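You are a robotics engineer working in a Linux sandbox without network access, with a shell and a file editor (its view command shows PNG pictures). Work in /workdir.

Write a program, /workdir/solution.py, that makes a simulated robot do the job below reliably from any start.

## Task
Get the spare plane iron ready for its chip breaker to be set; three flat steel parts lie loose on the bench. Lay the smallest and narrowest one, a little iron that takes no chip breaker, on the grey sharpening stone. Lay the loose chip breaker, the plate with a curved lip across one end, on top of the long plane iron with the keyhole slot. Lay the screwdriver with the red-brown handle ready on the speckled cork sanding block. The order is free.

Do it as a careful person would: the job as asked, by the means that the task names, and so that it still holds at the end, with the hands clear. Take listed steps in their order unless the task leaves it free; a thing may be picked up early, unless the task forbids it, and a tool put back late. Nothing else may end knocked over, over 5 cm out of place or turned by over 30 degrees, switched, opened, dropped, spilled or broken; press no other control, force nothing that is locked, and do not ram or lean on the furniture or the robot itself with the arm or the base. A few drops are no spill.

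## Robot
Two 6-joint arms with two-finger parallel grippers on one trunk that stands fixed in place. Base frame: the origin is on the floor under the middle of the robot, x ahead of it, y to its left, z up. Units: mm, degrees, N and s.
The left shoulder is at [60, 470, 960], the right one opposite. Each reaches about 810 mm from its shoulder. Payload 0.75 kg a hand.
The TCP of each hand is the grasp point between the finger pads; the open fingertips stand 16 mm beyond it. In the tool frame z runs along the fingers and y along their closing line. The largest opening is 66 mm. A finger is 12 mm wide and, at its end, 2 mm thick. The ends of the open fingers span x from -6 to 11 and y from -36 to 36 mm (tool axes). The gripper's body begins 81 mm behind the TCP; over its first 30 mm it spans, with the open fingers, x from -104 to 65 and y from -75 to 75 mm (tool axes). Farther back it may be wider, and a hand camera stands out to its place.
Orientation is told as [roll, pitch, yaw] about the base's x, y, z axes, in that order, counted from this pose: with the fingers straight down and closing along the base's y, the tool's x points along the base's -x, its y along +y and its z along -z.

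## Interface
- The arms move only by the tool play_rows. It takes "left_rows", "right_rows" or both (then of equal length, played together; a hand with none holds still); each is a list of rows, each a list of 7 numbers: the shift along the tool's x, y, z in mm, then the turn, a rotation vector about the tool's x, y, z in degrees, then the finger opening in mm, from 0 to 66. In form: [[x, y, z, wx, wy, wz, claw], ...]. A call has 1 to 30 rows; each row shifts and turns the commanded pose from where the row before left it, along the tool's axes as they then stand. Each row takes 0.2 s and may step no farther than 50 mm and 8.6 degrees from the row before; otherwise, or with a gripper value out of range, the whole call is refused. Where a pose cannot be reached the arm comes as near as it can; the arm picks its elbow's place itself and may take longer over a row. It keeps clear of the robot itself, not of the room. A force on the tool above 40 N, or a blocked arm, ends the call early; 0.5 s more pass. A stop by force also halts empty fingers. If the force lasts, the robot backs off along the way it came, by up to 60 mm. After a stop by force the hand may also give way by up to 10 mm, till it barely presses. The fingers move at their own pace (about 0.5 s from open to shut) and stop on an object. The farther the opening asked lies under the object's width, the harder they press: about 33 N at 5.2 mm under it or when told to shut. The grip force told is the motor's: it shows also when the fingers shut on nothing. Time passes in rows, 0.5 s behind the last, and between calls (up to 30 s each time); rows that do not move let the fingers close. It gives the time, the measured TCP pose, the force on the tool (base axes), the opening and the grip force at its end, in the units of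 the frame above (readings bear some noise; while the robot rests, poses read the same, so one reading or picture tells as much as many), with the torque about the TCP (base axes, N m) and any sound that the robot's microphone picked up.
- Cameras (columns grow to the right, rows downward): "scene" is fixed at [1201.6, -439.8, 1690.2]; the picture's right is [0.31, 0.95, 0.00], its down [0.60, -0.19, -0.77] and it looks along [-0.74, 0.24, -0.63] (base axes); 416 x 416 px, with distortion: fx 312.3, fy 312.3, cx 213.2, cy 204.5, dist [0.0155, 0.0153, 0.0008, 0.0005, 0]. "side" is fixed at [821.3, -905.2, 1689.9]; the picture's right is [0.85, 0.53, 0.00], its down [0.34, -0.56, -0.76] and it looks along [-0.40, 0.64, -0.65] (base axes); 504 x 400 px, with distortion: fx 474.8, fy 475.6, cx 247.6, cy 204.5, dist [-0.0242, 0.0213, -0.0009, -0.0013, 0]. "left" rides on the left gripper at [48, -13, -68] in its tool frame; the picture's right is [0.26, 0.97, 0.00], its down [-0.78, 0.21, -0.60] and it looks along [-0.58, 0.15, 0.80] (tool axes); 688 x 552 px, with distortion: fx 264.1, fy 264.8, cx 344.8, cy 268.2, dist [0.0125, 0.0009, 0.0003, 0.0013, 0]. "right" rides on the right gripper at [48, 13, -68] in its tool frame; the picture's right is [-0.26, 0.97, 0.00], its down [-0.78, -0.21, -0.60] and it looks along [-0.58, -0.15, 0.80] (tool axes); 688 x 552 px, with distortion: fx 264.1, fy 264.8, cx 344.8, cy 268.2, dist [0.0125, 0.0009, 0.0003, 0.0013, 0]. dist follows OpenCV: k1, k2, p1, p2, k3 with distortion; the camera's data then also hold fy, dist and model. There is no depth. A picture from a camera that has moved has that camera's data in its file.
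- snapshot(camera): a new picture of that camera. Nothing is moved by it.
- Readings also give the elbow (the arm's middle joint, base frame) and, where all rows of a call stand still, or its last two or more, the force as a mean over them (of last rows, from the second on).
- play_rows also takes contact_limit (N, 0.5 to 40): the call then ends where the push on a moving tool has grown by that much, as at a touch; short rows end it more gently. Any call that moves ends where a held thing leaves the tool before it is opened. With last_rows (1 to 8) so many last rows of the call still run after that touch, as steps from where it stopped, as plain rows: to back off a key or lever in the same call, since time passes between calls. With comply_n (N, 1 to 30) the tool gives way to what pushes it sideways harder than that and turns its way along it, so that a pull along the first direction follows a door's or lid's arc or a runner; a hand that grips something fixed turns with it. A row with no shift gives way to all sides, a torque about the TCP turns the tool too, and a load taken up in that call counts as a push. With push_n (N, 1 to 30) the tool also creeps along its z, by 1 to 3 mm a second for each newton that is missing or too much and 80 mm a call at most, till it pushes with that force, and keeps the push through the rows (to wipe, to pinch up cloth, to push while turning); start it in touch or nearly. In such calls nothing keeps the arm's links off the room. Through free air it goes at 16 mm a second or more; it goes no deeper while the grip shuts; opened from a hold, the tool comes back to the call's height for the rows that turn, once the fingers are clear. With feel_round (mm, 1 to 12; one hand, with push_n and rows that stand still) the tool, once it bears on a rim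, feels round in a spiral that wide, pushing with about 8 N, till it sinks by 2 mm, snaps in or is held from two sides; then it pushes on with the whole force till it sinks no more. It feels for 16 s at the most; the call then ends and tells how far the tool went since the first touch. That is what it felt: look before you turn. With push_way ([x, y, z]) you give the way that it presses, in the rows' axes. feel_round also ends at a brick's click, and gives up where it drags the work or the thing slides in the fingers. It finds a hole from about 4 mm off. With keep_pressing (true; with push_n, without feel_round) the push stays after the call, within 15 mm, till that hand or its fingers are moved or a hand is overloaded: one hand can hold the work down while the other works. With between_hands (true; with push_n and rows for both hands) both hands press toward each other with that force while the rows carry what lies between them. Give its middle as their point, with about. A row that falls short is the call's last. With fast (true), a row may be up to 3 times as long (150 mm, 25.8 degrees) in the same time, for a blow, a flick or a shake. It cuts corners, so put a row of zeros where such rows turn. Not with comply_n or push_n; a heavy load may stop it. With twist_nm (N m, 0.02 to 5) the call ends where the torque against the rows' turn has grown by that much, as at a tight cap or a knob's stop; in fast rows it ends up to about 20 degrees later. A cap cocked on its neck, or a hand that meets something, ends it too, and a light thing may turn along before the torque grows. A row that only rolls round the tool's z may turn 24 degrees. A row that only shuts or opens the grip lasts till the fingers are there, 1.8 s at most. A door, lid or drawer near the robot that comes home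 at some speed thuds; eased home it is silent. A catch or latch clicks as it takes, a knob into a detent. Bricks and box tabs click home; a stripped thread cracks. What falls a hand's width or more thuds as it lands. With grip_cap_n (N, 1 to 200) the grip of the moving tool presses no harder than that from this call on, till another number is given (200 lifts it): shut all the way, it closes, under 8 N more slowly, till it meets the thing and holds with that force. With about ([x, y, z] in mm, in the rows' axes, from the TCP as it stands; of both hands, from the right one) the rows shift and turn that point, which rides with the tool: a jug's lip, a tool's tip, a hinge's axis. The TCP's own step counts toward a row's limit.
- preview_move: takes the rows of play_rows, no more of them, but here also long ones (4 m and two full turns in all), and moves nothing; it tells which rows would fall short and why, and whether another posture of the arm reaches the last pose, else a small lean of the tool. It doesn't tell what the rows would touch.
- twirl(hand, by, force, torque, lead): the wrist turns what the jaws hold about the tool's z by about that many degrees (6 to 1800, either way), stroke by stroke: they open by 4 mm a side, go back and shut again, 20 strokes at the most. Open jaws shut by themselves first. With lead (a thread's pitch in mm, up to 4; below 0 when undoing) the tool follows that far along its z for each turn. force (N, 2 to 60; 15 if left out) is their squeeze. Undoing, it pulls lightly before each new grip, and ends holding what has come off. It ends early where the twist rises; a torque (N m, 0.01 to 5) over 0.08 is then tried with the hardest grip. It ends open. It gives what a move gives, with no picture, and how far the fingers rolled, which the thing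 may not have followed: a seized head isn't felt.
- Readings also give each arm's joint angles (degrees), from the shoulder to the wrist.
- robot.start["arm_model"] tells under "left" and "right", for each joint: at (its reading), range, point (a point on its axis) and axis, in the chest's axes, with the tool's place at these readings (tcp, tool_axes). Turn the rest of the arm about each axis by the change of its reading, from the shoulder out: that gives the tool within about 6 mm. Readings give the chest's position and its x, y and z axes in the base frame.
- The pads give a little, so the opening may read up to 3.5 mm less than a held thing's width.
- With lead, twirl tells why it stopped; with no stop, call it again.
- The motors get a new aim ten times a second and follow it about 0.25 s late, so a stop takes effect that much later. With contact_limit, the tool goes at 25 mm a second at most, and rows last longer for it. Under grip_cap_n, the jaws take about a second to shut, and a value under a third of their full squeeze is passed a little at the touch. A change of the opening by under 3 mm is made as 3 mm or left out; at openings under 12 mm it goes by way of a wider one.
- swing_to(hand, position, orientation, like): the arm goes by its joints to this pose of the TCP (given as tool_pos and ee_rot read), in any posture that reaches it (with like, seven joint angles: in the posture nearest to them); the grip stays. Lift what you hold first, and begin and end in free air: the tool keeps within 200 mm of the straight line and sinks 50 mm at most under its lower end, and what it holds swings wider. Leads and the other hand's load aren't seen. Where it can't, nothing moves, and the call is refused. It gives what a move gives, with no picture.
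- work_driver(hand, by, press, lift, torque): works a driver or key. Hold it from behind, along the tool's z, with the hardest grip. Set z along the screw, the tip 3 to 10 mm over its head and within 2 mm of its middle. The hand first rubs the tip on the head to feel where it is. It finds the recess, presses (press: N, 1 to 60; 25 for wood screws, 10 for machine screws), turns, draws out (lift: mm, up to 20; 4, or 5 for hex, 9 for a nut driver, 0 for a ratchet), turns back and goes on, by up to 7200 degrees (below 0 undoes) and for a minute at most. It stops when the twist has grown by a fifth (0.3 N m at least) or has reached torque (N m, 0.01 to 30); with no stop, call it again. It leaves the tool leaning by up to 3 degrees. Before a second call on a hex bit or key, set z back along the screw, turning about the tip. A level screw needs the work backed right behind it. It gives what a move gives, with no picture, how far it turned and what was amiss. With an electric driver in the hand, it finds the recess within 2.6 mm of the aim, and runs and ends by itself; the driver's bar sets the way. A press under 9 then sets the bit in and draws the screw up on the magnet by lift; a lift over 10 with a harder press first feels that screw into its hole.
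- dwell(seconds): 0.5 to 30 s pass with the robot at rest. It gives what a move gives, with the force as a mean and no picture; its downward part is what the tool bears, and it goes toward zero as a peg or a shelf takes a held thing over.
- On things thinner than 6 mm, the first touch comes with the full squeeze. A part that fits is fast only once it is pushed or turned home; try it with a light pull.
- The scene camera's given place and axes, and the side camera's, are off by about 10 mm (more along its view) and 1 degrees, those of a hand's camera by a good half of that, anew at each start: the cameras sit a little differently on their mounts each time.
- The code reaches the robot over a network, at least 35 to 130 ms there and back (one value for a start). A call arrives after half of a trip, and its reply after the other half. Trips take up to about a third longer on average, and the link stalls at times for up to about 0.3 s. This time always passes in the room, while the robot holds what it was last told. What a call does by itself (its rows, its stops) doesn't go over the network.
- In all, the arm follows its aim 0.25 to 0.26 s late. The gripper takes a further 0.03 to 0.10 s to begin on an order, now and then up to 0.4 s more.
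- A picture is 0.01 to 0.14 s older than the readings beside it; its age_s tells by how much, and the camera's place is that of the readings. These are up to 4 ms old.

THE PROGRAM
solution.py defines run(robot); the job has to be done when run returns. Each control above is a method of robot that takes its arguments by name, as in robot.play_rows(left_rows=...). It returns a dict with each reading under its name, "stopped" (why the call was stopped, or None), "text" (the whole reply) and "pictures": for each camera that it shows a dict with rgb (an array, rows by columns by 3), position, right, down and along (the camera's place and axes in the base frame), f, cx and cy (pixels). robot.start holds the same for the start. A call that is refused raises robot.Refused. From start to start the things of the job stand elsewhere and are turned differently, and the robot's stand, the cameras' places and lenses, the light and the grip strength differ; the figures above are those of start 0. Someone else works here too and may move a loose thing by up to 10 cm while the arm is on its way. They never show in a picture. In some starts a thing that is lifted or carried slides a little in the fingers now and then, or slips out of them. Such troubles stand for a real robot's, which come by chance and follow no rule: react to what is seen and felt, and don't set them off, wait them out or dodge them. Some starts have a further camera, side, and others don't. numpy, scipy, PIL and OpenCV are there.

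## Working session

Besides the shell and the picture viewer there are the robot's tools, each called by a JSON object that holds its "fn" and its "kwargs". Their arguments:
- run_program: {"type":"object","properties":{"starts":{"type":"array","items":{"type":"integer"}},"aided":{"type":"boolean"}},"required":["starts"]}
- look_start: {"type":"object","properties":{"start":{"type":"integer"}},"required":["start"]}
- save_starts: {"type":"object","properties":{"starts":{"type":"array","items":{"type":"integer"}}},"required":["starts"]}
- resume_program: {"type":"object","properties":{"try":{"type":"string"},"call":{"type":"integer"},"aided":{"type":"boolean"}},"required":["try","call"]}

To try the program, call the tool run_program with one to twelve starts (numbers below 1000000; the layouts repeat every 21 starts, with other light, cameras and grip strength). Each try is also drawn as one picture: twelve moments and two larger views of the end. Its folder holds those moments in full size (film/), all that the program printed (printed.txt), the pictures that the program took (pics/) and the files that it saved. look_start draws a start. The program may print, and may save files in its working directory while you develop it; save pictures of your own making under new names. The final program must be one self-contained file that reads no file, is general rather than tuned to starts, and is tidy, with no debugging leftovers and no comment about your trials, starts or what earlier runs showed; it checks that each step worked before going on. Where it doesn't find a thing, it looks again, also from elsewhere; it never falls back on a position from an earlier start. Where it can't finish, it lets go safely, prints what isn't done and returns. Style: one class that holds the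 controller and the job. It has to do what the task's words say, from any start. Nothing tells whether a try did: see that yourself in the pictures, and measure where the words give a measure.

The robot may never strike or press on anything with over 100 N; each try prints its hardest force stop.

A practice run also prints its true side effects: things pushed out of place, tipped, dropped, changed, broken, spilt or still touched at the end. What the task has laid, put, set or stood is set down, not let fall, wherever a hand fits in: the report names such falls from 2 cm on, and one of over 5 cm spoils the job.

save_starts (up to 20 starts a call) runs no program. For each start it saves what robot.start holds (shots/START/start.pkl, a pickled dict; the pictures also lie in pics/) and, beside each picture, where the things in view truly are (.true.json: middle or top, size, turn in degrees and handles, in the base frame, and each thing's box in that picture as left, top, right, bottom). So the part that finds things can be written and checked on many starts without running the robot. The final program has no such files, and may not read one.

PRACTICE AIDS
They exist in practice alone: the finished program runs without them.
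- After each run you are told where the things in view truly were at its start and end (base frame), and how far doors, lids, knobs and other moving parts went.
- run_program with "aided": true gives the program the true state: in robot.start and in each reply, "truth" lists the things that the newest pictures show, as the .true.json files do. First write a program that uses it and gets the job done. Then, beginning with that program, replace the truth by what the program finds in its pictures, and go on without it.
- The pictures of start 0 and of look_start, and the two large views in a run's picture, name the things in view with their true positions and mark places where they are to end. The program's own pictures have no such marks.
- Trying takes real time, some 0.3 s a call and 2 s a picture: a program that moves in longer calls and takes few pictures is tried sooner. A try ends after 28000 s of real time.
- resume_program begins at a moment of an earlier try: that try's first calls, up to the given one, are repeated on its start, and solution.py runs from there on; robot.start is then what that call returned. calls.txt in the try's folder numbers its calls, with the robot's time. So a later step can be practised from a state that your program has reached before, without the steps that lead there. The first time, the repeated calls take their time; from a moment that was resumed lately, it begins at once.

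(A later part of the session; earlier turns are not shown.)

```bash
cd /workdir; cat src/d_vision.py src/e_find.py
```

```text
# ---------------------------------------------------------------- seeing

# The share of edge points that has to fit: where a thing is expected on another or on the bench, anywhere else,
# and to end a search.
FAINT_FIT, FAIR_FIT, GOOD_FIT, SURE_FIT = 0.62, 0.68, 0.78, 0.9


def arc(x, radius, start, end, z):
    angles = np.radians(np.linspace(start, end, 7))
    return [(x + radius * np.cos(a), radius * np.sin(a), z) for a in angles]


def slot(x0, x1, radius, z):
    return arc(x1, radius, 90, -90, z) + arc(x0, radius, -90, -270, z)


def on_breaker(points):
    return [(x, y, 9 + x * np.tan(np.radians(BREAKER_SLOPE))) for x, y, _ in points]


# Holes run clockwise, so that the material is always on an edge's left.
HOLES = {
    SMALL: [slot(-18.9, 2.7, 4.4, 3), arc(45.7, 4.0, 360, 51, 3)],
    LONG: [arc(63.9, 5.3, 90, -90, 2) + arc(-52.8, 9.2, -35, -325, 2)],
    BREAKER: [on_breaker(slot(-9.0, 2.5, 5.6, 0)),
              on_breaker([(31.2, 3.6, 0), (36.2, 3.6, 0), (36.2, -3.6, 0), (31.2, -3.6, 0)])],
}
SOLID_X = {SMALL: [*range(-44, -26, 3), *range(12, 38, 3)], BREAKER: [*range(-44, -17, 3), *range(42, 58, 3)]}


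def edge_model(name):
    """Points on a thing's edges, and the edges' directions there. Round parts have no fixed edges and are left out."""
    loops = [along_sides(outline(name), 3.0)] + [along_sides(hole, 2.8) for hole in HOLES.get(name, [])]
    points, directions = (np.vstack(column) for column in zip(*loops))
    keep = {DRIVER: points[:, 0] < -28, BREAKER: points[:, 0] > -46}.get(name, slice(None))
    return points[keep], directions[keep]


def handle_surface():
    """Points on the screwdriver's oval handle."""
    x, angle = (a.ravel() for a in np.meshgrid(np.r_[1:66:4, 67:74:2], np.radians(np.arange(0, 360, 10))))
    radius, axis = (np.interp(x, *np.array(HALF_OUTLINE[DRIVER]).T[[0, i]]) for i in (1, 2))
    return np.c_[x, radius * np.cos(angle), axis + 0.82 * radius * np.sin(angle)]


EDGES = {name: edge_model(name) for name in HALF_OUTLINE}
HANDLE = handle_surface()


def edges_seen(name, camera):
    """The thing's edges for a camera at this place in its frame: the screwdriver's handle shows its silhouette."""
    if name != DRIVER:
        return EDGES[name]
    facing = Rotation.align_vectors([camera - HANDLE.mean(0)], [[0, 0, 1]])[0].as_matrix()
    local = (HANDLE - camera) @ facing
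    rim = HANDLE[ConvexHull(local[:, :2] / -local[:, 2:]).vertices]
    points, directions = along_sides(rim, 2.5)
    keep = points[:, 0] > 8
    return np.vstack([EDGES[name][0], points[keep]]), np.vstack([EDGES[name][1], directions[keep]])


def finger_edges(opening):
    """Points on the fingertips' silhouettes in the tool frame, and the edges' directions there."""
    lines = []
    for side in (-1, 1):
        inner = opening / 2 - 0.27
        outer_corner = np.array([TIP[0], inner + TIP_THICKNESS, TIP[2]])
        near_corner, far_corner = np.array([TIP[0], inner, TIP[2]]), np.array([TIP[0] - TIP_WIDTH, inner, TIP[2]])
        outer_way, inner_way = np.array([0.22, 0.40, -1]), np.array([-0.34, 0.09, -1])
        for line in ((outer_corner + 30 * outer_way, outer_corner + outer_way),
                     (near_corner - [1, 0, 0], far_corner + [1, 0, 0]),
                     (far_corner + inner_way, far_corner + 22 * inner_way)):
            lines.append(along_sides((np.array(line) * [1, side, 1])[::side], 1.2, closed=False))
    return tuple(np.vstack(column) for column in zip(*lines))


def finger_hulls(opening):
    corners = np.array([(9.5, -1.5, 17.5), (9.5, 4, 17.5), (-3, -1.5, 17.5), (-36, 5, -80), (20, 0, -30),
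                        (20, 25, -30), (20, 42, -48), (-36, 42, -80)])
    return [(corners + [0, opening / 2, 0]) * [1, side, 1] for side in (-1, 1)]


def project(view, points):
    """Pixel positions of points in the base frame; far outside for what is behind the camera."""
    local = (points - view["camera"][:3, 3]) @ view["camera"][:3, :3]
    ahead = local[..., 2] > 0.15 * np.linalg.norm(local, axis=-1)
    x, y = (np.where(ahead, local[..., i] / np.maximum(local[..., 2], 1e-6), 6.0) for i in (0, 1))
    k1, k2, p1, p2, k3 = view["dist"]
    r2 = np.minimum(x * x + y * y, 4.0)
    gain = 1 + r2 * (k1 + r2 * (k2 + r2 * k3))
    return np.stack([view["cx"] + view["f"] * (x * gain + 2 * p1 * x * y + p2 * (r2 + 2 * x * x)),
                     view["cy"] + view["fy"] * (y * gain + 2 * p2 * x * y + p1 * (r2 + 2 * y * y))], -1)


def project_edges(view, pose, points, directions):
    """Pixel positions of edge points, and the unit normals that point away from the material."""
    pixels = project(view, apply(pose, points))
    way = project(view, apply(pose, points + 0.1 * directions)) - pixels
    return pixels, way[:, ::-1] * [-1, 1] / (np.linalg.norm(way, axis=1, keepdims=True) + 1e-9)


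def sample(image, pixels, order=1):
    return map_coordinates(image, [pixels[..., 1], pixels[..., 0]], order=order, mode="nearest")


def colour_channels(rgb):
    """Brightness, warmth and redness as logarithms, whose steps don't depend on exposure or colour cast."""
    rgb = cv2.GaussianBlur(rgb.astype(np.float32), (0, 0), 0.8) + 10
    return np.log([rgb.mean(2), rgb[..., 0] / rgb[..., 2], rgb[..., 0] / rgb[..., 1]])


def hide(view, points, margin, filled=True):
    """Mark the convex hull of these points in the picture, or just its rim, as not to be looked at."""
    local = apply(np.linalg.inv(view["camera"]), points)
    local[:, 2] = np.maximum(local[:, 2], 0.2 * np.linalg.norm(local, axis=1))
    hull = cv2.convexHull(np.rint(project(view, apply(view["camera"], local))).astype(np.int32))
    if filled:
        cv2.fillConvexPoly(view["free"], hull, 0)
    cv2.polylines(view["free"], [hull], True, 0, 2 * margin)


def edge_strength(name, brightness, warmth, redness):
    """How much a step in the three channels, taken outward, looks like this thing's edge."""
    if name == "finger":
        return brightness
    if name == STONE:
        return 1.4 * warmth
    if name == CORK:
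        return np.hypot(0.7 * np.minimum(brightness, 0), 2 * np.minimum(redness, 0))
    if name == DRIVER:
        return np.sqrt(0.3 * brightness ** 2 + warmth ** 2 + 3 * np.minimum(redness, 0) ** 2)
    return np.hypot(0.7 * brightness, 1.4 * np.maximum(warmth, 0))


def find_edges(view, name, pixels, normals, reach):
    """Search along the normals: the offset in pixels of each point's edge, and its strength."""
    offsets = np.arange(-reach - 1, reach + 1.1, 0.5)
    spread = np.linspace(-1, 1, 7 if name == CORK else 3) * (6 if name == CORK else 1.5)
    grid = (pixels[:, None, None] + offsets[:, None, None] * normals[:, None, None]
            + spread[:, None] * (normals[:, ::-1] * [1, -1])[:, None, None])
    profiles = np.array([sample(channel, grid).mean(-1) for channel in view["channels"]])
    strength = edge_strength(name, *(profiles[..., 2:] - profiles[..., :-2]))
    offsets = offsets[1:-1]
    peak = (strength[:, 1:-1] >= strength[:, :-2]) & (strength[:, 1:-1] >= strength[:, 2:])
    merit = peak * np.sqrt(np.maximum(strength[:, 1:-1], 0)) * np.exp(-0.5 * (offsets[1:-1] / reach) ** 2)
    best, rows = merit.argmax(1) + 1, np.arange(len(pixels))
    before, at, after = (strength[rows, best + i] for i in (-1, 0, 1))
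    refined = offsets[best] + np.clip(0.25 * (before - after) / (before - 2 * at + after - 1e-9), -0.25, 0.25)
    return refined, np.where(merit.max(1) > 0, at, 0)


def fit_edges(view, name, model, pose, sigma, reaches, prior=None):
    """Refine a pose so that the model's edges lie on the picture's. sigma tells how far it may lie from the prior
    pose, as a shift and a turn in its own axes. Gives the pose, which points are in sight and which fit."""
    prior = pose if prior is None else prior
    points, directions = model
    for reach in reaches:
        pixels, normals = project_edges(view, pose, points, directions)
        in_sight = sample(view["free"], pixels, 0) > 0
        offsets, strength = find_edges(view, name, pixels, normals, reach)
        usable = in_sight & (strength > (0.025 if name == CORK else 0.035))
        slopes = np.stack([((project(view, apply(pose @ nudge, points)) - pixels) * normals).sum(1) / 0.01
                           for nudge in NUDGES], 1)
        stiffness = (0.8 * reach / np.asarray(sigma, float)) ** 2
        drift, step = step_between(prior, pose), np.zeros(6)
        for _ in range(6):
            weights = usable / (1 + ((offsets - slopes @ step) / (0.3 * reach)) ** 2) ** 2
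            step = np.linalg.solve((slopes.T * weights) @ slopes + np.diag(stiffness),
                                   (slopes.T * weights) @ offsets - stiffness * drift)
        pose = pose @ step_pose(step)
    return pose, in_sight, usable & (np.abs(offsets - slopes @ step) < 0.6 * reach)


NUDGES = [step_pose(0.01 * unit) for unit in np.eye(6)]


def camera_pose(picture):
    pose = shift(*picture["position"])
    axes = np.array([picture["right"], picture["down"], picture["along"]]).T
    pose[:3, :3] = Rotation.from_matrix(axes).as_matrix()
    return pose


def make_view(picture, camera):
    view = {key: picture[key] for key in ("rgb", "f", "cx", "cy")}
    view.update(fy=picture.get("fy", picture["f"]), dist=picture.get("dist", [0.0] * 5), camera=camera,
                channels=colour_channels(picture["rgb"]), free=np.zeros(picture["rgb"].shape[:2], np.uint8))
    view["free"][4:-4, 4:-4] = 1
    return view


def calibrate_mount(picture, mount, opening):
    """The camera's true pose in the tool frame, from the open fingertips in its picture, and the share that fits."""
    view, model = make_view(picture, mount), finger_edges(opening)
    normals = project_edges(view, np.eye(4), *model)[1]
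    brightness = cv2.GaussianBlur(view["channels"][0], (0, 0), 2.5)
    offsets = combinations(*[np.arange(-16.5, 17, 1.5)] * 3)
    pixels = project(view, model[0][::3] + offsets[:, None])
    steps = sample(brightness, pixels + normals[::3], 0) - sample(brightness, pixels - normals[::3], 0)
    start = shift(*offsets[np.minimum(steps, 0.2).mean(1).argmax()])
    pose, _, fits = fit_edges(view, "finger", model, start, [6, 6, 6, 0.5, 0.5, 0.5], (6, 4, 2, 1.5))
    return np.linalg.inv(pose) @ mount, fits.mean()


def inner_points(name):
    """Points well inside the thing's top, beside any holes."""
    if name == DRIVER:
        return np.array([(x, y, 12 + 0.07 * x) for x in range(14, 64, 4) for y in (-6, 0, 6)], float)
    x = np.repeat(np.linspace(-0.8, 0.85, 22) * HALF_SIZE[name][0], 2)
    width, z = (np.interp(x, *np.array(HALF_OUTLINE[name]).T[[0, i]]) for i in (1, 2))
    return np.c_[x, 0.62 * width * np.resize([-1, 1], len(x)), z]


def has_its_colour(view, name, pose):
    """Whether the surface at this pose stands out from the wood around it as the thing's does."""
    points, directions = along_sides(outline(name), 5.0)
    inside, around = (project(view, apply(pose, p))
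                      for p in (inner_points(name), points + 9 * np.cross(directions, [0, 0, 1])))
    inside, around = (p[sample(view["free"], p, 0) > 0] for p in (inside, around))
    if min(len(inside), len(around)) < 6:
        return False
    brightness, warmth, redness = (np.median(sample(c, inside)) - np.median(sample(c, around)) for c in view["channels"])
    grain = np.median(np.hypot(*(sample(view["channels"][0], inside + e) - sample(view["channels"][0], inside - e)
                                 for e in 0.5 * np.eye(2))))
    if name == DRIVER:
        return redness > 0.18
    if name == CORK:
        return brightness > 0.08 and redness > 0.02 and grain > 0.01
    if name == STONE:
        return warmth < -0.15 and grain > 0.01
    return (warmth < -0.03 or brightness > 0.3) and grain < 0.03


def groove_depth(view, name, pose):
    """How much a part's middle line stands out where it should be solid, as it does on the long iron's slot."""
    x = np.array(SOLID_X.get(name, []), float)[:, None]
    points = np.stack(np.broadcast_arrays(x, [-10, 0, 10], np.interp(x, *np.array(HALF_OUTLINE[name]).T[::2])), -1)
    pixels = project(view, apply(pose, points))
    pixels = pixels[(sample(view["free"], pixels, 0) > 0).all(1)]
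    if len(pixels) < 3:
        return 0.0
    brightness, warmth = (sample(channel, pixels) @ [-0.5, 1, -0.5] for channel in view["channels"][:2])
    return np.median(np.hypot(0.7 * brightness, 1.4 * warmth))


def refine(view, name, pose, slack, tilt=2.0, check_colour=True):
    """Fit a thing that lies within about slack of this pose. Gives its pose and how well it fits, from 0 to 1."""
    camera = (np.linalg.inv(pose) @ view["camera"])[:3, 3]
    points, directions = edges_seen(name, camera)
    if (sample(view["free"], project(view, apply(pose, points)), 0) > 0).mean() < 0.15:
        return pose, 0.0
    scale = view["f"] / np.linalg.norm(camera)
    widest = np.clip(slack * scale, 4, 30)
    reaches = np.r_[widest, np.geomspace(widest, np.clip(1.1 * scale, 2, 3.5), 5)]
    sigma = [1.5 * slack, 1.5 * slack, slack, tilt / 3 if name == DRIVER else tilt, tilt, 0.7 * slack]
    fitted, in_sight, fits = fit_edges(view, name, (points, directions), pose, sigma, reaches)
    crosswise = np.abs(directions @ [0, camera[2], -camera[1]]) > 0.3 * np.linalg.norm(camera[1:])
    groups = in_sight & crosswise, in_sight & ~crosswise
    if in_sight.mean() < (0.2 if name == LONG else 0.33) or groups[0].sum() < 7 or groups[1].sum() < 14:
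        return pose, 0.0
    change = step_between(pose, fitted)
    if np.linalg.norm(change[3:5]) > 4 * tilt or abs(change[2]) > 3 * slack:
        return pose, 0.0
    quality = min(np.mean([fits[group].mean() for group in groups]), 0.75 + 0.35 * in_sight.mean())
    if slack > 5 or quality < SURE_FIT:  # a sure fit just where it was expected needs no other proof
        if check_colour and not has_its_colour(view, name, fitted) or groove_depth(view, name, fitted) > 0.12:
            return pose, 0.0
    return fitted, quality


def likeness(name, channels, seen):
    """How much each pixel of a bench map looks like the thing rather than like the wood."""
    light = seen & (channels[0] > np.percentile(channels[0][seen], 80) - 0.7)
    brightness, warmth, redness = (c - np.median(c[light]) for c in channels)
    if name == DRIVER:
        value = (redness - 0.1) / 0.2
    elif name == CORK:
        value = np.minimum(redness / 0.06, brightness / 0.25)
    else:
        value = (0.8 * np.maximum(brightness - 0.1, 0) - warmth / 0.22) * (brightness > -0.7)
    return np.where(seen, np.clip(value, -0.2, 1), 0.2).astype(np.float32)


def candidates(view, name, centre, span, count):
    """The likeliest poses of a thing on the bench within span of centre, by its colour and outline."""
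    cell = 2.5
    corners = outline(name)[outline(name)[:, 0] > -12] if name == DRIVER else outline(name)
    radius = int(np.linalg.norm(corners[:, :2], axis=1).max() * 1.12 / cell) + 6
    xs, ys = (c + cell * np.arange(-(s // cell) - radius, s // cell + radius + 1) for c, s in zip(centre, span))
    x, y = np.meshgrid(xs, ys)
    plane = np.stack([x, y, np.full_like(x, BENCH_Z + corners[:, 2].mean())], -1)
    pixels = project(view, plane)
    rays = view["camera"][:3, 3] - plane
    seen = (sample(view["free"], pixels, 0) > 0) & (rays[..., 2] > 0.4 * np.linalg.norm(rays, axis=-1))
    if seen.sum() < 300:
        return []
    like = likeness(name, [sample(cv2.GaussianBlur(c, (0, 0), 1), pixels) for c in view["channels"]], seen)
    best, best_yaw = -np.inf, 0
    for yaw, scale in itertools.product(range(0, 360 if name == DRIVER else 180, 6), (0.9, 1.0, 1.1)):
        body = np.zeros((2 * radius + 1,) * 2, np.uint8)
        polygon = apply(turn("z", yaw), corners)[:, :2] * scale / cell + radius
        cv2.fillPoly(body, [np.rint(8 * polygon).astype(np.int32)], 1, shift=3)
        rim = cv2.dilate(body, cv2.getStructuringElement(cv2.MORPH_ELLIPSE, (9, 9))) - body
        score = cv2.matchTemplate(like, (body / body.sum() - rim / rim.sum()).astype(np.float32), cv2.TM_CCORR)
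        best, best_yaw = np.maximum(best, score), np.where(score > best, yaw, best_yaw)
    poses = []
    while len(poses) < count and best.max() > 0.2:
        row, column = np.unravel_index(best.argmax(), best.shape)
        poses.append(shift(xs[column + radius], ys[row + radius], BENCH_Z) @ turn("z", best_yaw[row, column]))
        best[max(row - 7, 0):row + 8, max(column - 7, 0):column + 8] = 0
    return poses


def best_fit(view, name, guesses, tilt):
    """Refine one guess after another, each a pose and its slack, until one surely fits."""
    best = (None, 0.0)
    for pose, slack in guesses:
        fit = refine(view, name, pose, slack, tilt if inclination(pose) < 1 else 8.0, lies_on_bench(pose))
        best = max(best, fit, key=lambda fit: fit[1])
        if best[1] > SURE_FIT:
            break
    return best


def detect(view, name, poses, centre, span, tilt):
    """Search the bench for a thing. Gives its pose and how well it fits."""
    variants = ([shift(x) for x in (0, -12, 12)] if name == DRIVER else
                turn("z", [0, 180]) if name in (SMALL, LONG, BREAKER) else [np.eye(4)])
    guesses = ((resting(name, pose @ variant, poses), slack) for pose in candidates(view, name, centre, span, 8)
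               for slack in (7, 14) for variant in variants)
    if name == SMALL and STONE in poses:  # it hardly stands out from the stone
        on_stone = itertools.product(range(-42, 43, 14), (0, -13, 13), variants)
        guesses = itertools.chain(guesses, ((poses[STONE] @ shift(x, y, PLACE_HEIGHT[STONE]) @ variant, 9)
                                            for x, y, variant in on_stone))
    return best_fit(view, name, guesses, tilt)


def locate(view, name, poses, span, tilt):
    """Find a thing at or near the pose it had, else within span of it. Gives its pose or None."""
    expected = poses[name]
    guesses = [(expected, 5), (expected, 10), (expected, 18)]
    guesses += [(expected @ shift(x, y), 8) for x, y in ((-12, 0), (12, 0), (0, -12), (0, 12), (-24, 0), (24, 0))]
    best = best_fit(view, name, guesses, tilt)
    if best[1] < GOOD_FIT and span:
        propped = ((expected @ shift(z=abs(pitch) / 2) @ turn("y", pitch), slack)
                   for pitch in (9, -9, 18, -18) for slack in (6, 14) if name not in (STONE, CORK))
        for pose, quality in (best_fit(view, name, propped, tilt),
                              detect(view, name, poses, expected[:2, 3], (span, span), tilt)):
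            if quality > max(GOOD_FIT, best[1] + 0.1):
                best = pose, quality
    return best[0] if best[1] > (FAIR_FIT if lies_on_bench(expected) else FAINT_FIT) else None


def locate_fallen(view, name, poses, tilt):
    """Find a part that fell near its known pose and may lean on other things. Gives its pose or None."""
    steps = sorted(itertools.product(range(-36, 37, 18), range(-48, 49, 12), (0, -18, 18)), key=np.linalg.norm)
    guesses = ((resting(name, poses[name] @ shift(x, y) @ turn("z", yaw), poses), 9) for x, y, yaw in steps)
    best = detect(view, name, poses, poses[name][:2, 3], (130, 130), tilt)
    if best[1] < SURE_FIT:
        best = max(best, best_fit(view, name, guesses, tilt + 3), key=lambda fit: fit[1])
    return best[0] if best[1] > GOOD_FIT else None


def mask(view, name, pose, whole):
    """Keep a thing that was found from lending its edges to others."""
    if whole:
        hide(view, apply(pose, outline(name) * [1.04, 0.9, 1]), 1)
    if name == STONE:
        hide(view, apply(pose, EDGES[name][0]), 2, filled=False)


def share_in_sight(view, name, pose):
    return (sample(view["free"], project(view, apply(pose, BULK[name])), 0) > 0).mean()
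```

```bash
cd /workdir; sed -n 1,290p src/m_job.py
```

```text
# ---------------------------------------------------------------- the controller and the job

# Where the left hand looks from (the right one opposite): x, y, height over the bench, turn inward and tilt.
SURVEY_PLACES = ((380, 200, 265, 18, 5), (280, 290, 260, 5, 0), (450, 220, 250, 0, 25), (400, 60, 230, 35, 10),
                 (430, 340, 250, -10, 10))


class Job:
    """Steers by the hand cameras: every grip and release is made relative to the thing as that hand sees it.
    A step that fails raises RuntimeError; the hand then lets go safely and the part is tried afresh."""

    def __init__(self, robot):
        self.robot = robot
        self.reading = robot.start
        self.command = {}  # the pose that each arm was last told; a stop voids them
        self.claw = dict.fromkeys(HANDS, FULL_OPENING)
        self.offsets = np.zeros(12)  # from the joints' readings to their true angles
        self.doubt = OFFSET_DOUBT.copy()  # the offsets' covariance
        self.given_mount = {hand: np.linalg.inv(self.read_tool(hand)) @ camera_pose(robot.start["pictures"][hand])
                            for hand in HANDS}
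        self.mount = {hand: (self.given_mount[hand], 0.0) for hand in HANDS}  # and how well it is calibrated
        self.hand = None  # the hand that is out over the bench
        self.view = None  # its last picture
        self.sightings = {}  # how each thing was last seen, unless a hand has moved it since
        self.poses = {}  # where the things are, as far as known
        self.missing = set(SEARCH_ORDER)  # the things that have to be searched for
        self.fallen = set()  # the parts that left the fingers and were not seen since
        self.first_sightings = {}
        self.moved = set()  # the parts that a hand has moved
        self.setbacks = 0  # the failed tries on a part as it lies now
        self.failed_grips = []  # and the grips that they had
        self.laid = {}  # how each part was seen on its target
        self.held = None  # the name of the part in the fingers and its pose in the tool frame

    # ------------------------------------------------------------ moving

    def read_tool(self, hand):
        pose = shift(*self.reading[hand + "_tool_pos"])
        pose[:3, :3] = Rotation.from_euler("xyz", self.reading[hand + "_ee_rot"], degrees=True).as_matrix()
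        return pose @ FINGERS_DOWN

    def joints(self):
        return inverse(self.hand, self.read_tool(self.hand))

    def tool(self):
        """Where the tool truly is, as far as known."""
        return forward(self.hand, self.joints() + self.offsets[JOINTS[self.hand]])

    def joints_for(self, tools):
        return inverse(self.hand, within_reach(self.hand, tools)) - self.offsets[JOINTS[self.hand]]

    def opening(self):
        return self.reading[self.hand + "_gripper_width"]

    def swing(self, hand, pose):
        """Go to a pose as read, by the joints. This also makes the commanded pose known."""
        pose = within_reach(hand, pose)
        angles = Rotation.from_matrix((pose @ FINGERS_DOWN)[:3, :3]).as_euler("xyz", degrees=True)
        try:
            self.reading = self.robot.swing_to(hand=hand, position=pose[:3, 3].tolist(), orientation=angles.tolist(),
                                               like=list(self.reading[hand + "_joint angles"]))
        except self.robot.Refused:
            pose = self.read_tool(hand)
        self.command[hand] = pose

    def play(self, joint_commands, retries=2):
        """Command these joint angles one after the other, and come to rest. Friction alone can trip the force stop
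        of a stretched arm, so the way is taken up again after one."""
        hand, rows = self.hand, []
        for q in joint_commands:
            pose = forward(hand, q)
            step = step_between(self.command[hand], pose)
            for remaining in range(int(max(np.linalg.norm(step[:3]) / 45, np.linalg.norm(step[3:]) / 8)) + 1, 0, -1):
                step = step_between(self.command[hand], pose) / remaining
                rows.append([*step.tolist(), self.claw[hand]])
                self.command[hand] = self.command[hand] @ step_pose(step)
        rows.append([0.0] * 6 + [self.claw[hand]])
        for first in range(0, len(rows), 30):
            self.reading = self.robot.play_rows(**{hand + "_rows": rows[first:first + 30]})
            trouble = self.reading["stopped"] or "out of reach" in self.reading["text"] and "a pose was out of reach"
            if trouble:
                self.command.clear()
                self.swing(hand, shift(z=20) @ self.read_tool(hand))
                if "force" not in trouble or not retries:
                    raise RuntimeError(trouble.partition(";")[0])
                reached = np.abs(np.reshape(joint_commands, (-1, 6)) - self.joints()).max(1)
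                return self.play(joint_commands[reached.argmin() if len(reached) else 0:], retries - 1)

    def set_fingers(self, opening):
        self.claw[self.hand] = float(np.clip(opening, 0, FULL_OPENING))
        self.play([])

    def move(self, *waypoints, pace=30.0):
        """Go through the waypoints in straight lines, with the commands leading the joints against friction."""
        path = [self.tool()]
        for goal in waypoints:
            path += line(path[-1], goal, pace)
        joints = self.joints_for(np.array(path))
        lead, anchor, commands = inverse(self.hand, self.command[self.hand]) - joints[0], joints[0], []
        for q in joints[1:]:
            moved = np.abs(q - anchor) > 0.1
            lead = np.where(moved, np.where(q < anchor, *friction_leads(q)), lead)
            anchor = np.where(moved, q, anchor)
            commands.append(q + lead)
        self.play(commands)

    def settle(self, goal, tolerance=1.0):
        """Work off what friction has left of the fingertips' way to the goal, sparing the sticky shoulder."""
        hand, weights = self.hand, np.array([0.6, 1, 1, 1.2, 1.0, 1.0])
        goal = forward(hand, self.joints_for(goal)) @ shift(*TIP)

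        def miss(q):
            return weights * step_between(goal, forward(hand, q) @ shift(*TIP))

        for _ in range(4):
            q = self.joints()
            error, slopes = -miss(q), slopes_of(miss, q)
            if np.linalg.norm(error[:3]) < tolerance and np.linalg.norm(error[3:]) < 2.5 * tolerance:
                return
            change = np.linalg.solve(slopes.T @ slopes + np.diag([0.3, 8, 0.5, 0.3, 0.3, 0.1]), slopes.T @ error)
            lead = inverse(hand, self.command[hand]) - q
            back, ahead = friction_leads(q)
            pushed = change + np.where(change > 0, np.maximum(lead, ahead), np.minimum(lead, back))
            self.play([q + np.where(np.abs(change) * np.linalg.norm(slopes, axis=0) > 0.3, pushed, lead)])

    def travel(self, goal):
        """With an empty hand: up, over and down to the goal."""
        start = self.tool()
        heights = [max(BENCH_Z + 70, apply(pose, TIP)[2]) for pose in (start, goal)]
        self.claw[self.hand] = FULL_OPENING
        self.move(*path_over(self.hand, start, goal, heights, 38), goal, pace=38)

    def use(self, hand):
        """Bring the other hand out of this one's way."""
        if self.hand not in (None, hand):
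            self.travel(PARK[self.hand])
        if hand and hand not in self.command:
            self.swing(hand, PARK[hand])
        self.hand = hand

    # ------------------------------------------------------------ looking

    def look(self):
        """A picture from the hand's camera, with the fingers masked."""
        hand = self.hand
        picture = self.robot.snapshot(camera=hand)["pictures"][hand]
        if self.held is None and self.mount[hand][1] < 0.88:
            self.mount[hand] = max(self.mount[hand], calibrate_mount(picture, self.given_mount[hand], self.opening()),
                                   key=lambda fit: fit[1])
        tool = self.tool()
        self.view = dict(make_view(picture, tool @ self.mount[hand][0]), tool=tool)
        for hull in finger_hulls(self.opening()):
            hide(self.view, apply(tool, hull), 3)
        return self.view

    def learn(self, mismatch, noise):
        """Correct the joints' offsets by a mismatch that depends on them. A gross one counts for little."""
        error, slopes = mismatch(self.offsets), slopes_of(mismatch, self.offsets)
        spread, noise = slopes @ self.doubt @ slopes.T, np.diag(noise ** 2)
        noise *= 1 + (error @ np.linalg.solve(spread + noise, error) / 4) ** 2
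        gain = self.doubt @ slopes.T @ np.linalg.inv(spread + noise)
        self.offsets -= gain @ error
        self.doubt -= gain @ slopes @ self.doubt

    def note(self, name, pose):
        """Keep a pose fitted in the last picture. The joints' offsets are learnt from things that lie flat on the
        bench and from things that were seen before."""
        old, new = self.sightings.get(name), (self.hand, self.joints(), np.linalg.inv(self.view["tool"]) @ pose)
        distance = np.linalg.norm(new[2][:3, 3])
        if name not in {DRIVER} | self.fallen and lies_on_bench(self.poses.get(name, shift(z=BENCH_Z))):
            self.learn(lambda offsets: lean_and_height(sighted(new, offsets)), [1, 1, 2] + distance / np.r_[200, 200, 50])
        if old:
            distance = np.hypot(distance, np.linalg.norm(old[2][:3, 3]))
            self.learn(lambda offsets: step_between(sighted(old, offsets), sighted(new, offsets))[[0, 1, 5]],
                       [1.5, 1.5, 0.6] + distance / np.r_[60, 60, 350])
        self.sightings[name] = new
        self.first_sightings.setdefault(name, new)
        self.missing.discard(name)
        self.fallen.discard(name)

    def tilt_doubt(self):
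        """How far things may seem to lean in the next picture."""
        slopes = slopes_of(lambda q: np.degrees(forward(self.hand, q)[:3, 2]), self.joints())
        return np.sqrt(np.trace(slopes @ self.doubt[JOINTS[self.hand], JOINTS[self.hand]] @ slopes.T)) + 1.0

    def identify(self, spans):
        """Fit these things in the last picture, each within its span of where it was, a missing one anywhere."""
        view, found, tilt = self.view, {}, self.tilt_doubt()
        for name in sorted(SEARCH_ORDER, key=lambda name: (name not in self.poses, name == LONG and name in self.poses)):
            poses, pose = {**self.poses, **found}, None
            if name not in spans:
                continue
            if name in self.fallen:
                pose = locate_fallen(view, name, poses, tilt)
            elif name in self.poses:
                pose = locate(view, name, poses, spans[name], tilt)
            if pose is None and name in self.missing:
                pose, quality = detect(view, name, poses, (510, 0.28 * SHOULDER[self.hand][1]), (290, 430), tilt)
                pose = pose if quality > GOOD_FIT else None
            if pose is not None:
                found[name] = pose
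                mask(view, name, pose, name in JOBS or name not in self.poses)
        self.update(found)
        return set(found)

    def update(self, found):
        self.doubt += 0.02 * (OFFSET_DOUBT - self.doubt)
        for name, pose in found.items():
            self.note(name, pose)
        self.poses.update({name: levelled(sighted(seen, self.offsets)) for name, seen in self.sightings.items()})

    def observe(self, wanted, span=0.0):
        """Look for a thing where it is expected, or within span of there, and follow the things around it.
        Tells whether it was found."""
        view, spans = self.look(), {}
        if self.held:
            self.refit_held()
        for name in set(self.poses) - self.missing - {self.held and self.held[0]}:
            in_sight = share_in_sight(view, name, self.poses[name])
            if in_sight > 0.25 and np.linalg.norm(self.poses[name][:2, 3] - view["tool"][:2, 3]) < 200:
                spans[name] = 120 * (in_sight > 0.6)
        return wanted in self.identify({**spans, wanted: span})

    def refit_held(self):
        """Follow the held part as it slides in the fingers, and mask it in the picture."""
        (part, in_tool), tool = self.held, self.view["tool"]
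        pose, quality = None, 0.0
        for pitch, slack, tilt in ((0, 3, 3), (0, 8, 6), *itertools.product((12, -12, 24, -24, 36, -36), [6], [6])):
            guess = tool @ shift(*TIP) @ turn("y", pitch) @ shift(*-TIP) @ in_tool
            if quality < GOOD_FIT:
                pose, quality = max((pose, quality), refine(self.view, part, guess, slack, tilt, False),
                                    key=lambda fit: fit[1] + 0.05 * (fit[0] is pose))
        if quality > FAIR_FIT:
            self.held = part, np.linalg.inv(tool) @ pose
        rim = np.vstack([BULK[part], BULK[part] - [0, 0, 4]])
        hide(self.view, apply(tool @ self.held[1], rim), 3)

    def survey(self, names):
        """Search the bench from one place after another, until these things are found. After setbacks the search
        begins at other places."""
        places = np.roll(SURVEY_PLACES, min(1 - self.setbacks, 0), axis=0)
        hands = sorted(HANDS, key=lambda hand: hand != self.hand)
        for (x, y, height, inward, tilt), hand in itertools.product(places, hands):
            if not self.missing & set(names):
                return
            side = np.sign(SHOULDER[hand][1])
            self.use(hand)
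            self.travel(hand_pose(x, side * y, BENCH_Z + height, -side * inward, tilt))
            self.look()
            self.identify({name: 120 * (name in self.missing) for name in SEARCH_ORDER})
        if self.missing & set(names):
            raise RuntimeError("can't find the " + " and the ".join(sorted(self.missing & set(names))))

    # ------------------------------------------------------------ taking a part

    def front(self):
        """How near to the robot the bench surely comes between the arms, judged by what lay on it at first."""
        return min((apply(sighted(seen, self.offsets), outline(name) * (name in (LONG, BREAKER)))[:, 0].min()
                    for name, seen in self.first_sightings.items() if name != DRIVER))

    def obstacles(self, *left_out):
        return obstacle_points(self.poses, *left_out)

    def look_from(self, tool, part):
        self.travel(tool)
        if not self.observe(part, 130):
            self.missing.add(part)
            raise RuntimeError("it isn't where it was")

    def inspect(self, part, grip):
        """Look at a part from well short of this grip on it."""
        self.look_from(shift(z=15) @ self.poses[part] @ grip @ shift(z=-60), part)

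    def approach(self, part):
        """Plan the part's move and look at it from there, until the plan stands. Gives the grip and a relay spot."""
        ready = []
        for looks in range(1, 5):
            cost, hand, option, spot = plan(part, self.poses, self.front(), self.failed_grips + ready)
            if not np.isfinite(cost):
                break
            grip = grip_pose(part, *option)
            self.failed_grips.append((hand, option, 6.0))
            if ready and (hand, option[0]) == (ready[0][0], ready[0][1][0]):
                return grip, spot
            self.use(hand)
            self.inspect(part, grip)
            self.failed_grips.pop()
            ready = [(hand, option, -2.0 * looks ** 3)]
```

```bash
cd /workdir; sed -n 290,543p src/m_job.py; cat dev/dbg.py
```

```text
            ready = [(hand, option, -2.0 * looks ** 3)]
        raise RuntimeError("no hand finds a way to move it")

    def drag_clear(self, part):
        """Where a part is hard to grip as it lies, hook it with the shut fingertips and draw it to a better place."""
        as_it_lies = min(costs.min() for costs in pick_costs(part, self.poses[part], self.obstacles(part)).values())
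        as_it_lies += 8 * len(self.failed_grips)
        if as_it_lies < 25 or self.rests_on_target(part):
            return
        cost, hand, start, end = plan_drag(part, self.poses, self.front())
        if cost + 10 >= as_it_lies:
            return
        hook, way = np.linalg.inv(self.poses[part]) @ start, end @ np.linalg.inv(start)
        self.use(hand)
        self.inspect(part, hook)
        self.claw[hand] = 0.0
        self.move(*(shift(z=height) @ self.poses[part] @ hook for height in (45, 22)), pace=10)
        self.align(part, shift(z=22) @ hook, 2.0)
        start = self.poses[part] @ hook
        self.move(start, pace=4)
        self.move(start, way @ start, pace=5)
        self.move(shift(z=45) @ way @ start, pace=10)
        self.lose(part, way @ self.poses[part])
        self.survey([part])

    def finger_room(self, part, tool, *left_out):
        """How far each finger may stand off the part."""
        low, high = low_and_high(part, self.poses[part], self.obstacles(part, *left_out))
        gaps = free_gaps(tool, GRIP_WIDTH[part] / 2, np.vstack([low, high]) if part == SMALL else high)
        return np.clip(gaps / 2, 1.5, min(10, (FULL_OPENING - GRIP_WIDTH[part]) / 2))

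    def align(self, part, grip, tolerance):
        """Bring the hand to this pose in the part's frame, as the pictures show it."""
        for _ in range(4):
            self.settle(self.poses[part] @ grip, tolerance / 2)
            before = self.poses[part]
            if not self.observe(part) or np.linalg.norm(before[:3, 3] - self.poses[part][:3, 3]) > 20:
                raise RuntimeError("it has moved")
            error = step_between(self.poses[part] @ grip @ shift(*TIP), self.tool() @ shift(*TIP))
            if abs(error[1]) < tolerance and np.linalg.norm(error[:3]) < 5 and np.linalg.norm(error[3:]) < 3.5:
                return
            self.move(self.poses[part] @ grip, pace=10)

    def descend(self, part, grip, depth, room):
        """Lower the fingers to this grip, telling them to go deeper until they are there or stand on the bench."""
        height = np.inf
        for _ in range(4):
            self.move(self.poses[part] @ shift(z=-depth) @ grip, pace=4)
            if not self.observe(part):
                raise RuntimeError("it has moved")
            error = apply(np.linalg.inv(self.poses[part]) @ self.tool(), TIP) - apply(grip, TIP)
            if abs(error[1]) > room + 2 or abs(error[0]) > 20:
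                raise RuntimeError("the fingers are not beside it")
            if error[2] < (DOWN_Z[part] if error[2] < height - 0.7 else DOWN_Z[part] + 1.5):
                return
            height, depth = error[2], depth + 3
        raise RuntimeError("the fingers don't get down beside it")

    def grasp(self, part, grip):
        """Lower the open fingers beside the part, close them on it and see how it sits."""
        self.move(*(shift(z=height) @ self.poses[part] @ grip for height in (45, 30)), pace=15)
        self.align(part, shift(z=30) @ grip, 6.0)
        room = self.finger_room(part, self.poses[part] @ grip)
        self.claw[self.hand] = GRIP_WIDTH[part] + room.sum()
        grip = grip @ shift(y=(room[1] - room[0]) / 2)
        self.move(self.poses[part] @ shift(z=HOVER_Z[part]) @ grip, pace=8)
        self.align(part, shift(z=HOVER_Z[part]) @ grip, np.clip(room.min() / 2, 1.0, 2.5))
        beside = free_gaps(self.poses[part] @ grip, GRIP_WIDTH[part] / 2, self.obstacles(part))
        if part == BREAKER and (beside < room + 3).any():
            self.descend(part, shift(z=3.5) @ grip, 0.0, room.max())
        else:
            self.descend(part, grip, PRESS_Z[part], room.max())
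        in_tool = np.linalg.inv(self.tool()) @ self.poses[part]
        self.set_fingers(0)
        self.held = part, shift(y=-in_tool[1, 3]) @ in_tool
        del self.sightings[part]
        self.check_grip()
        if part == SMALL and part not in self.moved:  # it may lie with an edge under the long iron
            raised = shift(z=2) @ self.tool()
            out = way_out(part, self.poses[part], self.front(), self.obstacles(part))
            if out[:2, 3].any():
                self.move(raised, out @ raised, pace=5)
        self.look()
        self.refit_held()

    def check_grip(self):
        if not -6 < self.opening() - GRIP_WIDTH[self.held[0]] < 4:
            raise RuntimeError("it isn't in the fingers")

    # ------------------------------------------------------------ laying it down

    def carrying_height(self, goal):
        """The fingertips' height at which the held part just clears what lies on its way to this tool pose."""
        (part, in_tool), tool = self.held, self.tool()
        way = np.linspace(*((pose @ in_tool)[:2, 3] for pose in (tool, goal)), 12)
        obstacles = self.obstacles(part)
        near = np.linalg.norm(obstacles[:, None, :2] - way, axis=-1).min(1) < 100
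        ground = max(BENCH_Z + PLACE_HEIGHT[CORK if part == DRIVER else STONE], self.poses[part][2, 3], *obstacles[near, 2])
        return ground + 20 + apply(goal, TIP)[2] - (goal @ in_tool)[2, 3]

    def way_to(self, goal, above=0.0):
        """Tool poses that lift the held part gently and bring it to over this tool pose, and this much higher.
        On the way it stays over the bench, and so low that it can't fall far."""
        start, height = self.tool(), self.carrying_height(goal)
        rise = max(height - apply(start, TIP)[2], 0)
        inward = max(self.front() + EDGE_MARGIN - (start @ self.held[1])[0, 3], 0)
        heights = [apply(start, TIP)[2] + rise, height + above]
        return [*line(start, shift(z=min(rise, 10)) @ start, 5), shift(z=rise) @ start,
                *path_over(self.hand, shift(x=inward) @ start, goal, heights, 30)]

    def goal_on_target(self):
        """The best tool pose for laying the held part on its target, in the target's frame."""
        part, grip = self.held[0], np.linalg.inv(self.held[1])
        cost, index = plan_goal(self.hand, part, grip[None], self.poses[JOBS[part]], self.obstacles(part, JOBS[part]))
        if not np.isfinite(cost[0]):
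            raise RuntimeError(f"the {JOBS[part]} is out of this hand's reach")
        return GOALS[part][0][index[0]] @ grip

    def viewpoints(self, target, goal):
        """Places around the goal, best first, from where the held part and the fingers hide least of the target:
        each a tool pose and a height above the way there."""
        x, y, above = combinations(range(-100, 101, 20), range(-100, 101, 20), (5, 25)).T
        tools = shift(x, y) @ goal
        raised = within_reach(self.hand, shift(z=self.carrying_height(goal) + above - apply(goal, TIP)[2]) @ tools)
        edges = apply(self.view["tool"] @ np.linalg.inv(raised) @ self.poses[target], EDGES[target][0])
        in_sight = sample(cv2.erode(self.view["free"], np.ones((25, 25), np.uint8)), project(self.view, edges), 0)
        crosswise = np.abs(EDGES[target][1][:, 0]) < 0.9
        (part, in_tool), obstacles = self.held, self.obstacles(self.held[0])
        detour = np.hypot(x, y) + np.linalg.norm(tools[:, :2, 3] - self.tool()[:2, 3], axis=1)
        over_rim = distances(part, raised @ in_tool, obstacles[obstacles[:, 2] > BENCH_Z + 15]).min(1, initial=99) < 8
        merit = (np.minimum(in_sight.mean(1), 0.75) + 0.5 * np.minimum(in_sight[:, crosswise].mean(1), 0.6)
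                 - detour / 400 - above / 400 - 0.1 * over_rim - 0.06 * strain(self.hand, raised)
                 - excess(self.front() + 35 - (raised @ in_tool)[:, 0, 3], 15))
        chosen = []
        for index in np.argsort(-merit)[:120]:
            if all(np.hypot(x[index] - x[i], y[index] - y[i]) > 70 for i in chosen):
                chosen.append(index)
        return [(tools[index], above[index]) for index in chosen[:3]]

    def aim(self):
        """Find the held part's target afresh. Gives the pose that the part is to have on it."""
        target = JOBS[self.held[0]]
        for viewpoint in self.viewpoints(target, self.poses[target] @ self.goal_on_target()):
            self.move(*self.way_to(*viewpoint))
            self.check_grip()
            if self.observe(target, 130):
                return self.poses[target] @ self.goal_on_target() @ self.held[1]
        self.missing.add(target)
        raise RuntimeError(f"the {target} isn't where it was")

    def set_down(self, pose):
        """Carry the held part to this pose, let go and draw the hand back."""
        goal = pose @ np.linalg.inv(self.held[1])
        way = self.way_to(goal)
        self.move(*way, *line(way[-1], shift(z=7) @ goal, 8))
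        self.settle(shift(z=7) @ goal, PLACE_TOLERANCE[self.held[0]])
        self.move(shift(z=-3) @ goal, pace=3.5)
        self.check_grip()
        self.let_go()

    def let_go(self):
        (part, in_tool), tool = self.held, self.tool()
        self.poses[part], self.held = levelled(tool @ in_tool), None
        self.set_fingers(GRIP_WIDTH[part] + 2 * min(self.finger_room(part, tool, JOBS[part]).min() + 2, 7))
        self.move(shift(z=35) @ self.tool(), pace=8)

    def lose(self, part, pose):
        """A part was left to itself at about this pose, and has to be searched for."""
        self.poses[part] = resting(part, pose, self.poses)
        self.sightings.pop(part, None)
        self.fallen.add(part)
        self.missing.add(part)
        self.lies_anew(part)

    def lies_anew(self, part):
        self.moved.add(part)
        self.setbacks, self.failed_grips = 0, []

    def rests_on_target(self, part):
        target = JOBS[part]
        relative = np.linalg.inv(self.poses[target]) @ self.poses[part]
        room = HALF_SIZE[target] - (0, 15 if part == BREAKER else 0)
        return bool((np.abs(apply(relative, FOOTING[part])[:, :2]) < room).all()
                    and abs(relative[2, 3] - PLACE_HEIGHT[target]) < 10 and inclination(relative) < 12)

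    # ------------------------------------------------------------ the job

    def transfer(self, part):
        """Move a part to its target, or to a spot from where it can be brought there. Tells whether it is in place."""
        self.survey([part, JOBS[part]])
        self.drag_clear(part)
        grip, spot = self.approach(part)
        if not self.rests_on_target(part):
            self.grasp(part, grip)
            self.set_down(self.aim() if spot is None else shift(z=self.poses[part][2, 3] - BENCH_Z) @ spot)
            self.lies_anew(part)
            self.inspect(part, grip)
        self.laid[part] = self.sightings[part]
        return self.rests_on_target(part)

    def recover(self):
        """After a failed step: put a held part back where it was taken, and lift the open hand clear."""
        if self.held and self.opening() > GRIP_WIDTH[self.held[0]] - 6:
            self.set_down(self.poses[self.held[0]])
        elif self.held:
            (part, in_tool), self.held = self.held, None
            self.lose(part, self.tool() @ in_tool)
        tool = self.tool()
        self.move(shift(z=max(BENCH_Z + 60 - apply(tool, TIP)[2], 0)) @ tool, pace=10)

    def still_in_place(self, part):
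        """Look at a laid part again, from where it was seen to be in place."""
        hand, q, _ = self.laid[part]
        self.use(hand)
        self.look_from(forward(hand, q + self.offsets[JOINTS[hand]]), part)
        change = step_between(sighted(self.laid[part], self.offsets), self.poses[part])
        return np.linalg.norm(change[:3]) < 8 and abs(change[5]) < 5 or self.rests_on_target(part)

    def attempt(self, step, *arguments):
        """Take a step. Gives what it gives, or None where it failed."""
        try:
            return step(*arguments)
        except (RuntimeError, self.robot.Refused) as trouble:
            print(f"{step.__name__} failed: {trouble}")
            return None

    def work_on(self, part):
        """Try a part until it is in place. Tells whether it is."""
        self.setbacks, self.failed_grips = 0, []
        for _ in range(ATTEMPTS):
            in_place = None if self.held else self.attempt(self.transfer, part)
            if in_place is None:
                self.setbacks += 1
                self.attempt(self.recover)
            if in_place or self.setbacks == PATIENCE:
                return bool(in_place)
        return False

    def run(self):
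        for hand in HANDS:
            self.swing(hand, PARK[hand])
        self.attempt(self.survey, SEARCH_ORDER)
        placed = [part for part in JOBS if self.work_on(part)]
        undone = [part for part in JOBS
                  if not (part in placed and (part == placed[-1] or self.attempt(self.still_in_place, part))
                          or self.work_on(part))]
        if self.held:
            self.attempt(self.let_go)
        self.attempt(self.use, None)
        print("not done: " + ", ".join(undone) if undone else "done")


def run(robot):
    Job(robot).run()


# ---- dev logging
DROPS=0
import pickle, time as _time
np.set_printoptions(precision=1,suppress=True,linewidth=200)
_NAMES=dict(zip(['block plane iron','spare iron','spare chip breaker','diamond sharpening stone','sanding block','chip breaker screwdriver'],[SMALL,LONG,BREAKER,STONE,CORK,DRIVER]))
import sys; _MOV=[]; _LOG=[]; _TXT=[]; _print=print
def print(*a):
    t=' '.join(str(x) for x in a); _TXT.append(t)
    if not t.startswith(('[',' ')): _print(t[:90])
_refine0=refine
def refine(view,name,*a,**k):
    r=_refine0(view,name,*a,**k); q=view.setdefault('q',{}); q[name]=max(q.get(name,0),float(r[1])); return r
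_plan0=plan
def plan(part,*a):
    r=_plan0(part,*a); print('  plan',part,'%.1f'%r[0],r[1],r[2],None if r[3] is None else np.r_[r[3][:2,3],heading(r[3])]); return r
class _Robot:
    def __init__(s,r): s.r=r; s.start=r.start; s.Refused=r.Refused; s.n=0; s.last=None
    def __getattr__(s,k):
        def f(**kw):
            s.n+=1; o=getattr(s.r,k)(**kw); s.last=o
            if o.get('stopped') or 'out of reach' in o['text']: print('  STOP',o['stopped'],'|',o['text'][:0].replace('\n',' '))
            return o
        return f
class Dbg(Job):
    def P(s,*a): print('[%3d %5.1f]'%(s.robot.n,s.reading['time']),*a)
    def st(s):
        T=s.tool(); return '%s tip %s dir %.0f F %s w %.1f'%(s.hand[0],apply(T,TIP),heading(T@FINGERS_DOWN),np.array(s.reading[s.hand+'_ft_force']),s.opening())
    def look(s):
        v=Job.look(s); o=s.robot.last
        s.rec=dict(n=s.robot.n,hand=s.hand,view={k:x for k,x in v.items() if k not in('channels','free')},w=s.opening(),before=dict(s.poses),held=s.held,truth=o.get('truth'),found={},tag=s.tag,tilt=s.tilt_doubt(),q_read=s.joints()); _LOG.append(s.rec); return v
    def update(s,found):
        s.rec['found']=dict(found); s.rec['q']=dict(s.view.get('q',{})); old=dict(s.poses); Job.update(s,found)
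        s.P('see',s.st(),'tw',s.offsets[JOINTS[s.hand]],'mt %.2f'%s.mount[s.hand][1])
        for n,q in s.view.get('q',{}).items():
            if n in found: print('        %s q%.2f at %s d %s lean %s'%(n[:9],q,np.r_[s.poses[n][:3,3],heading(s.poses[n])],step_between(old[n],s.poses[n])[[0,1,2,5]] if n in old else '',step_between(levelled(found[n]),found[n])[3:5]))
            elif q>0.3: print('        (%s q%.2f)'%(n[:9],q))
    def refit_held(s):
        a=s.held[1]; Job.refit_held(s); s.rec['held2']=s.held; s.P('held q%.2f'%s.view.get('q',{}).pop(s.held[0],0),step_between(a,s.held[1]),'tip in part',apply(np.linalg.inv(s.held[1]),TIP),s.st())
    def settle(s,goal,*a):
        n=s.robot.n; e0=apply(s.tool(),TIP)-apply(goal,TIP); Job.settle(s,goal,*a); s.P('settle',e0,'->',apply(s.tool(),TIP)-apply(goal,TIP),step_between(goal,s.tool())[3:],s.robot.n-n)
    def play(s,cmds,*a):
        fn=sys._getframe(2).f_code.co_name
        if DROPS and s.held and fn in('aim','set_down') and len(cmds)>5 and s.drops.get(s.held[0],0)<DROPS and len(cmds)>2 and s.rng.random()<len(cmds)/30:
            s.drops[s.held[0]]=s.drops.get(s.held[0],0)+1; k=s.rng.integers(3,len(cmds)+1); Job.play(s,cmds[:k]); w=s.opening()
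            s.P('DROP',s.held[0],s.st())
            for w in (w+7,0): s.claw[s.hand]=float(w); s.reading=s.robot.play_rows(**{s.hand+'_rows':[[0]*6+[float(w)]]})
            raise RuntimeError('DROP')
        m=dict(n=s.robot.n,hand=s.hand,q0=s.joints(),c0=inverse(s.hand,s.command[s.hand]),cmds=np.array(cmds),held=s.held and s.held[0],tag=s.tag,fn=sys._getframe(1).f_code.co_name,fn2=sys._getframe(2).f_code.co_name,goal=getattr(s,'goal',None),stop=True); _MOV.append(m)
        try: Job.play(s,cmds,*a); m['stop']=False
        finally: m.update(q=s.joints(),F=np.array(s.reading[s.hand+'_ft_force']))
    def joints_for(s,t): s.goal=Job.joints_for(s,t); return s.goal
    def set_fingers(s,w): Job.set_fingers(s,w); s.P('fingers %.1f'%w,s.st())
    def finger_room(s,*a): r=Job.finger_room(s,*a); print('  room',r); return r
def _tagged(k):
    def f(s,*a):
        s.tag=k+' '+' '.join(x for x in a if isinstance(x,str)); s.P('==',s.tag); return getattr(Job,k)(s,*a)
    setattr(Dbg,k,f)
_pd=plan_drag
def plan_drag(*a):
    r=_pd(*a); print('  plan drag %.1f'%r[0],r[1],*([apply(r[2],TIP),apply(r[3],TIP),heading(r[2]@FINGERS_DOWN),inclination(r[2]@FINGERS_DOWN)] if r[1] else [])); return r
for _k in('survey','inspect','grasp','aim','set_down','recover'): _tagged(_k)
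_wo=way_out
def way_out(*a):
    r=_wo(*a); print('  way_out',r[:2,3]); return r
def run(robot):
    for h in HANDS:
        if h not in robot.start['pictures']: robot.start['pictures'][h]=robot.snapshot(camera=h)['pictures'][h]
    J=Dbg(_Robot(robot)); J.tag=''; J.drops={}; J.rng=np.random.default_rng(int(abs(robot.start['left_tool_pos'][0]*1000+robot.start['right_tool_pos'][1]*77)))
    try: J.run()
    finally:
        J.P('END cpu %.0f'%_time.process_time()); pickle.dump(dict(views=_LOG,moves=_MOV),open('log.pkl','wb')); open('dbg.txt','w').write('\n'.join(_TXT)+'\n')
```

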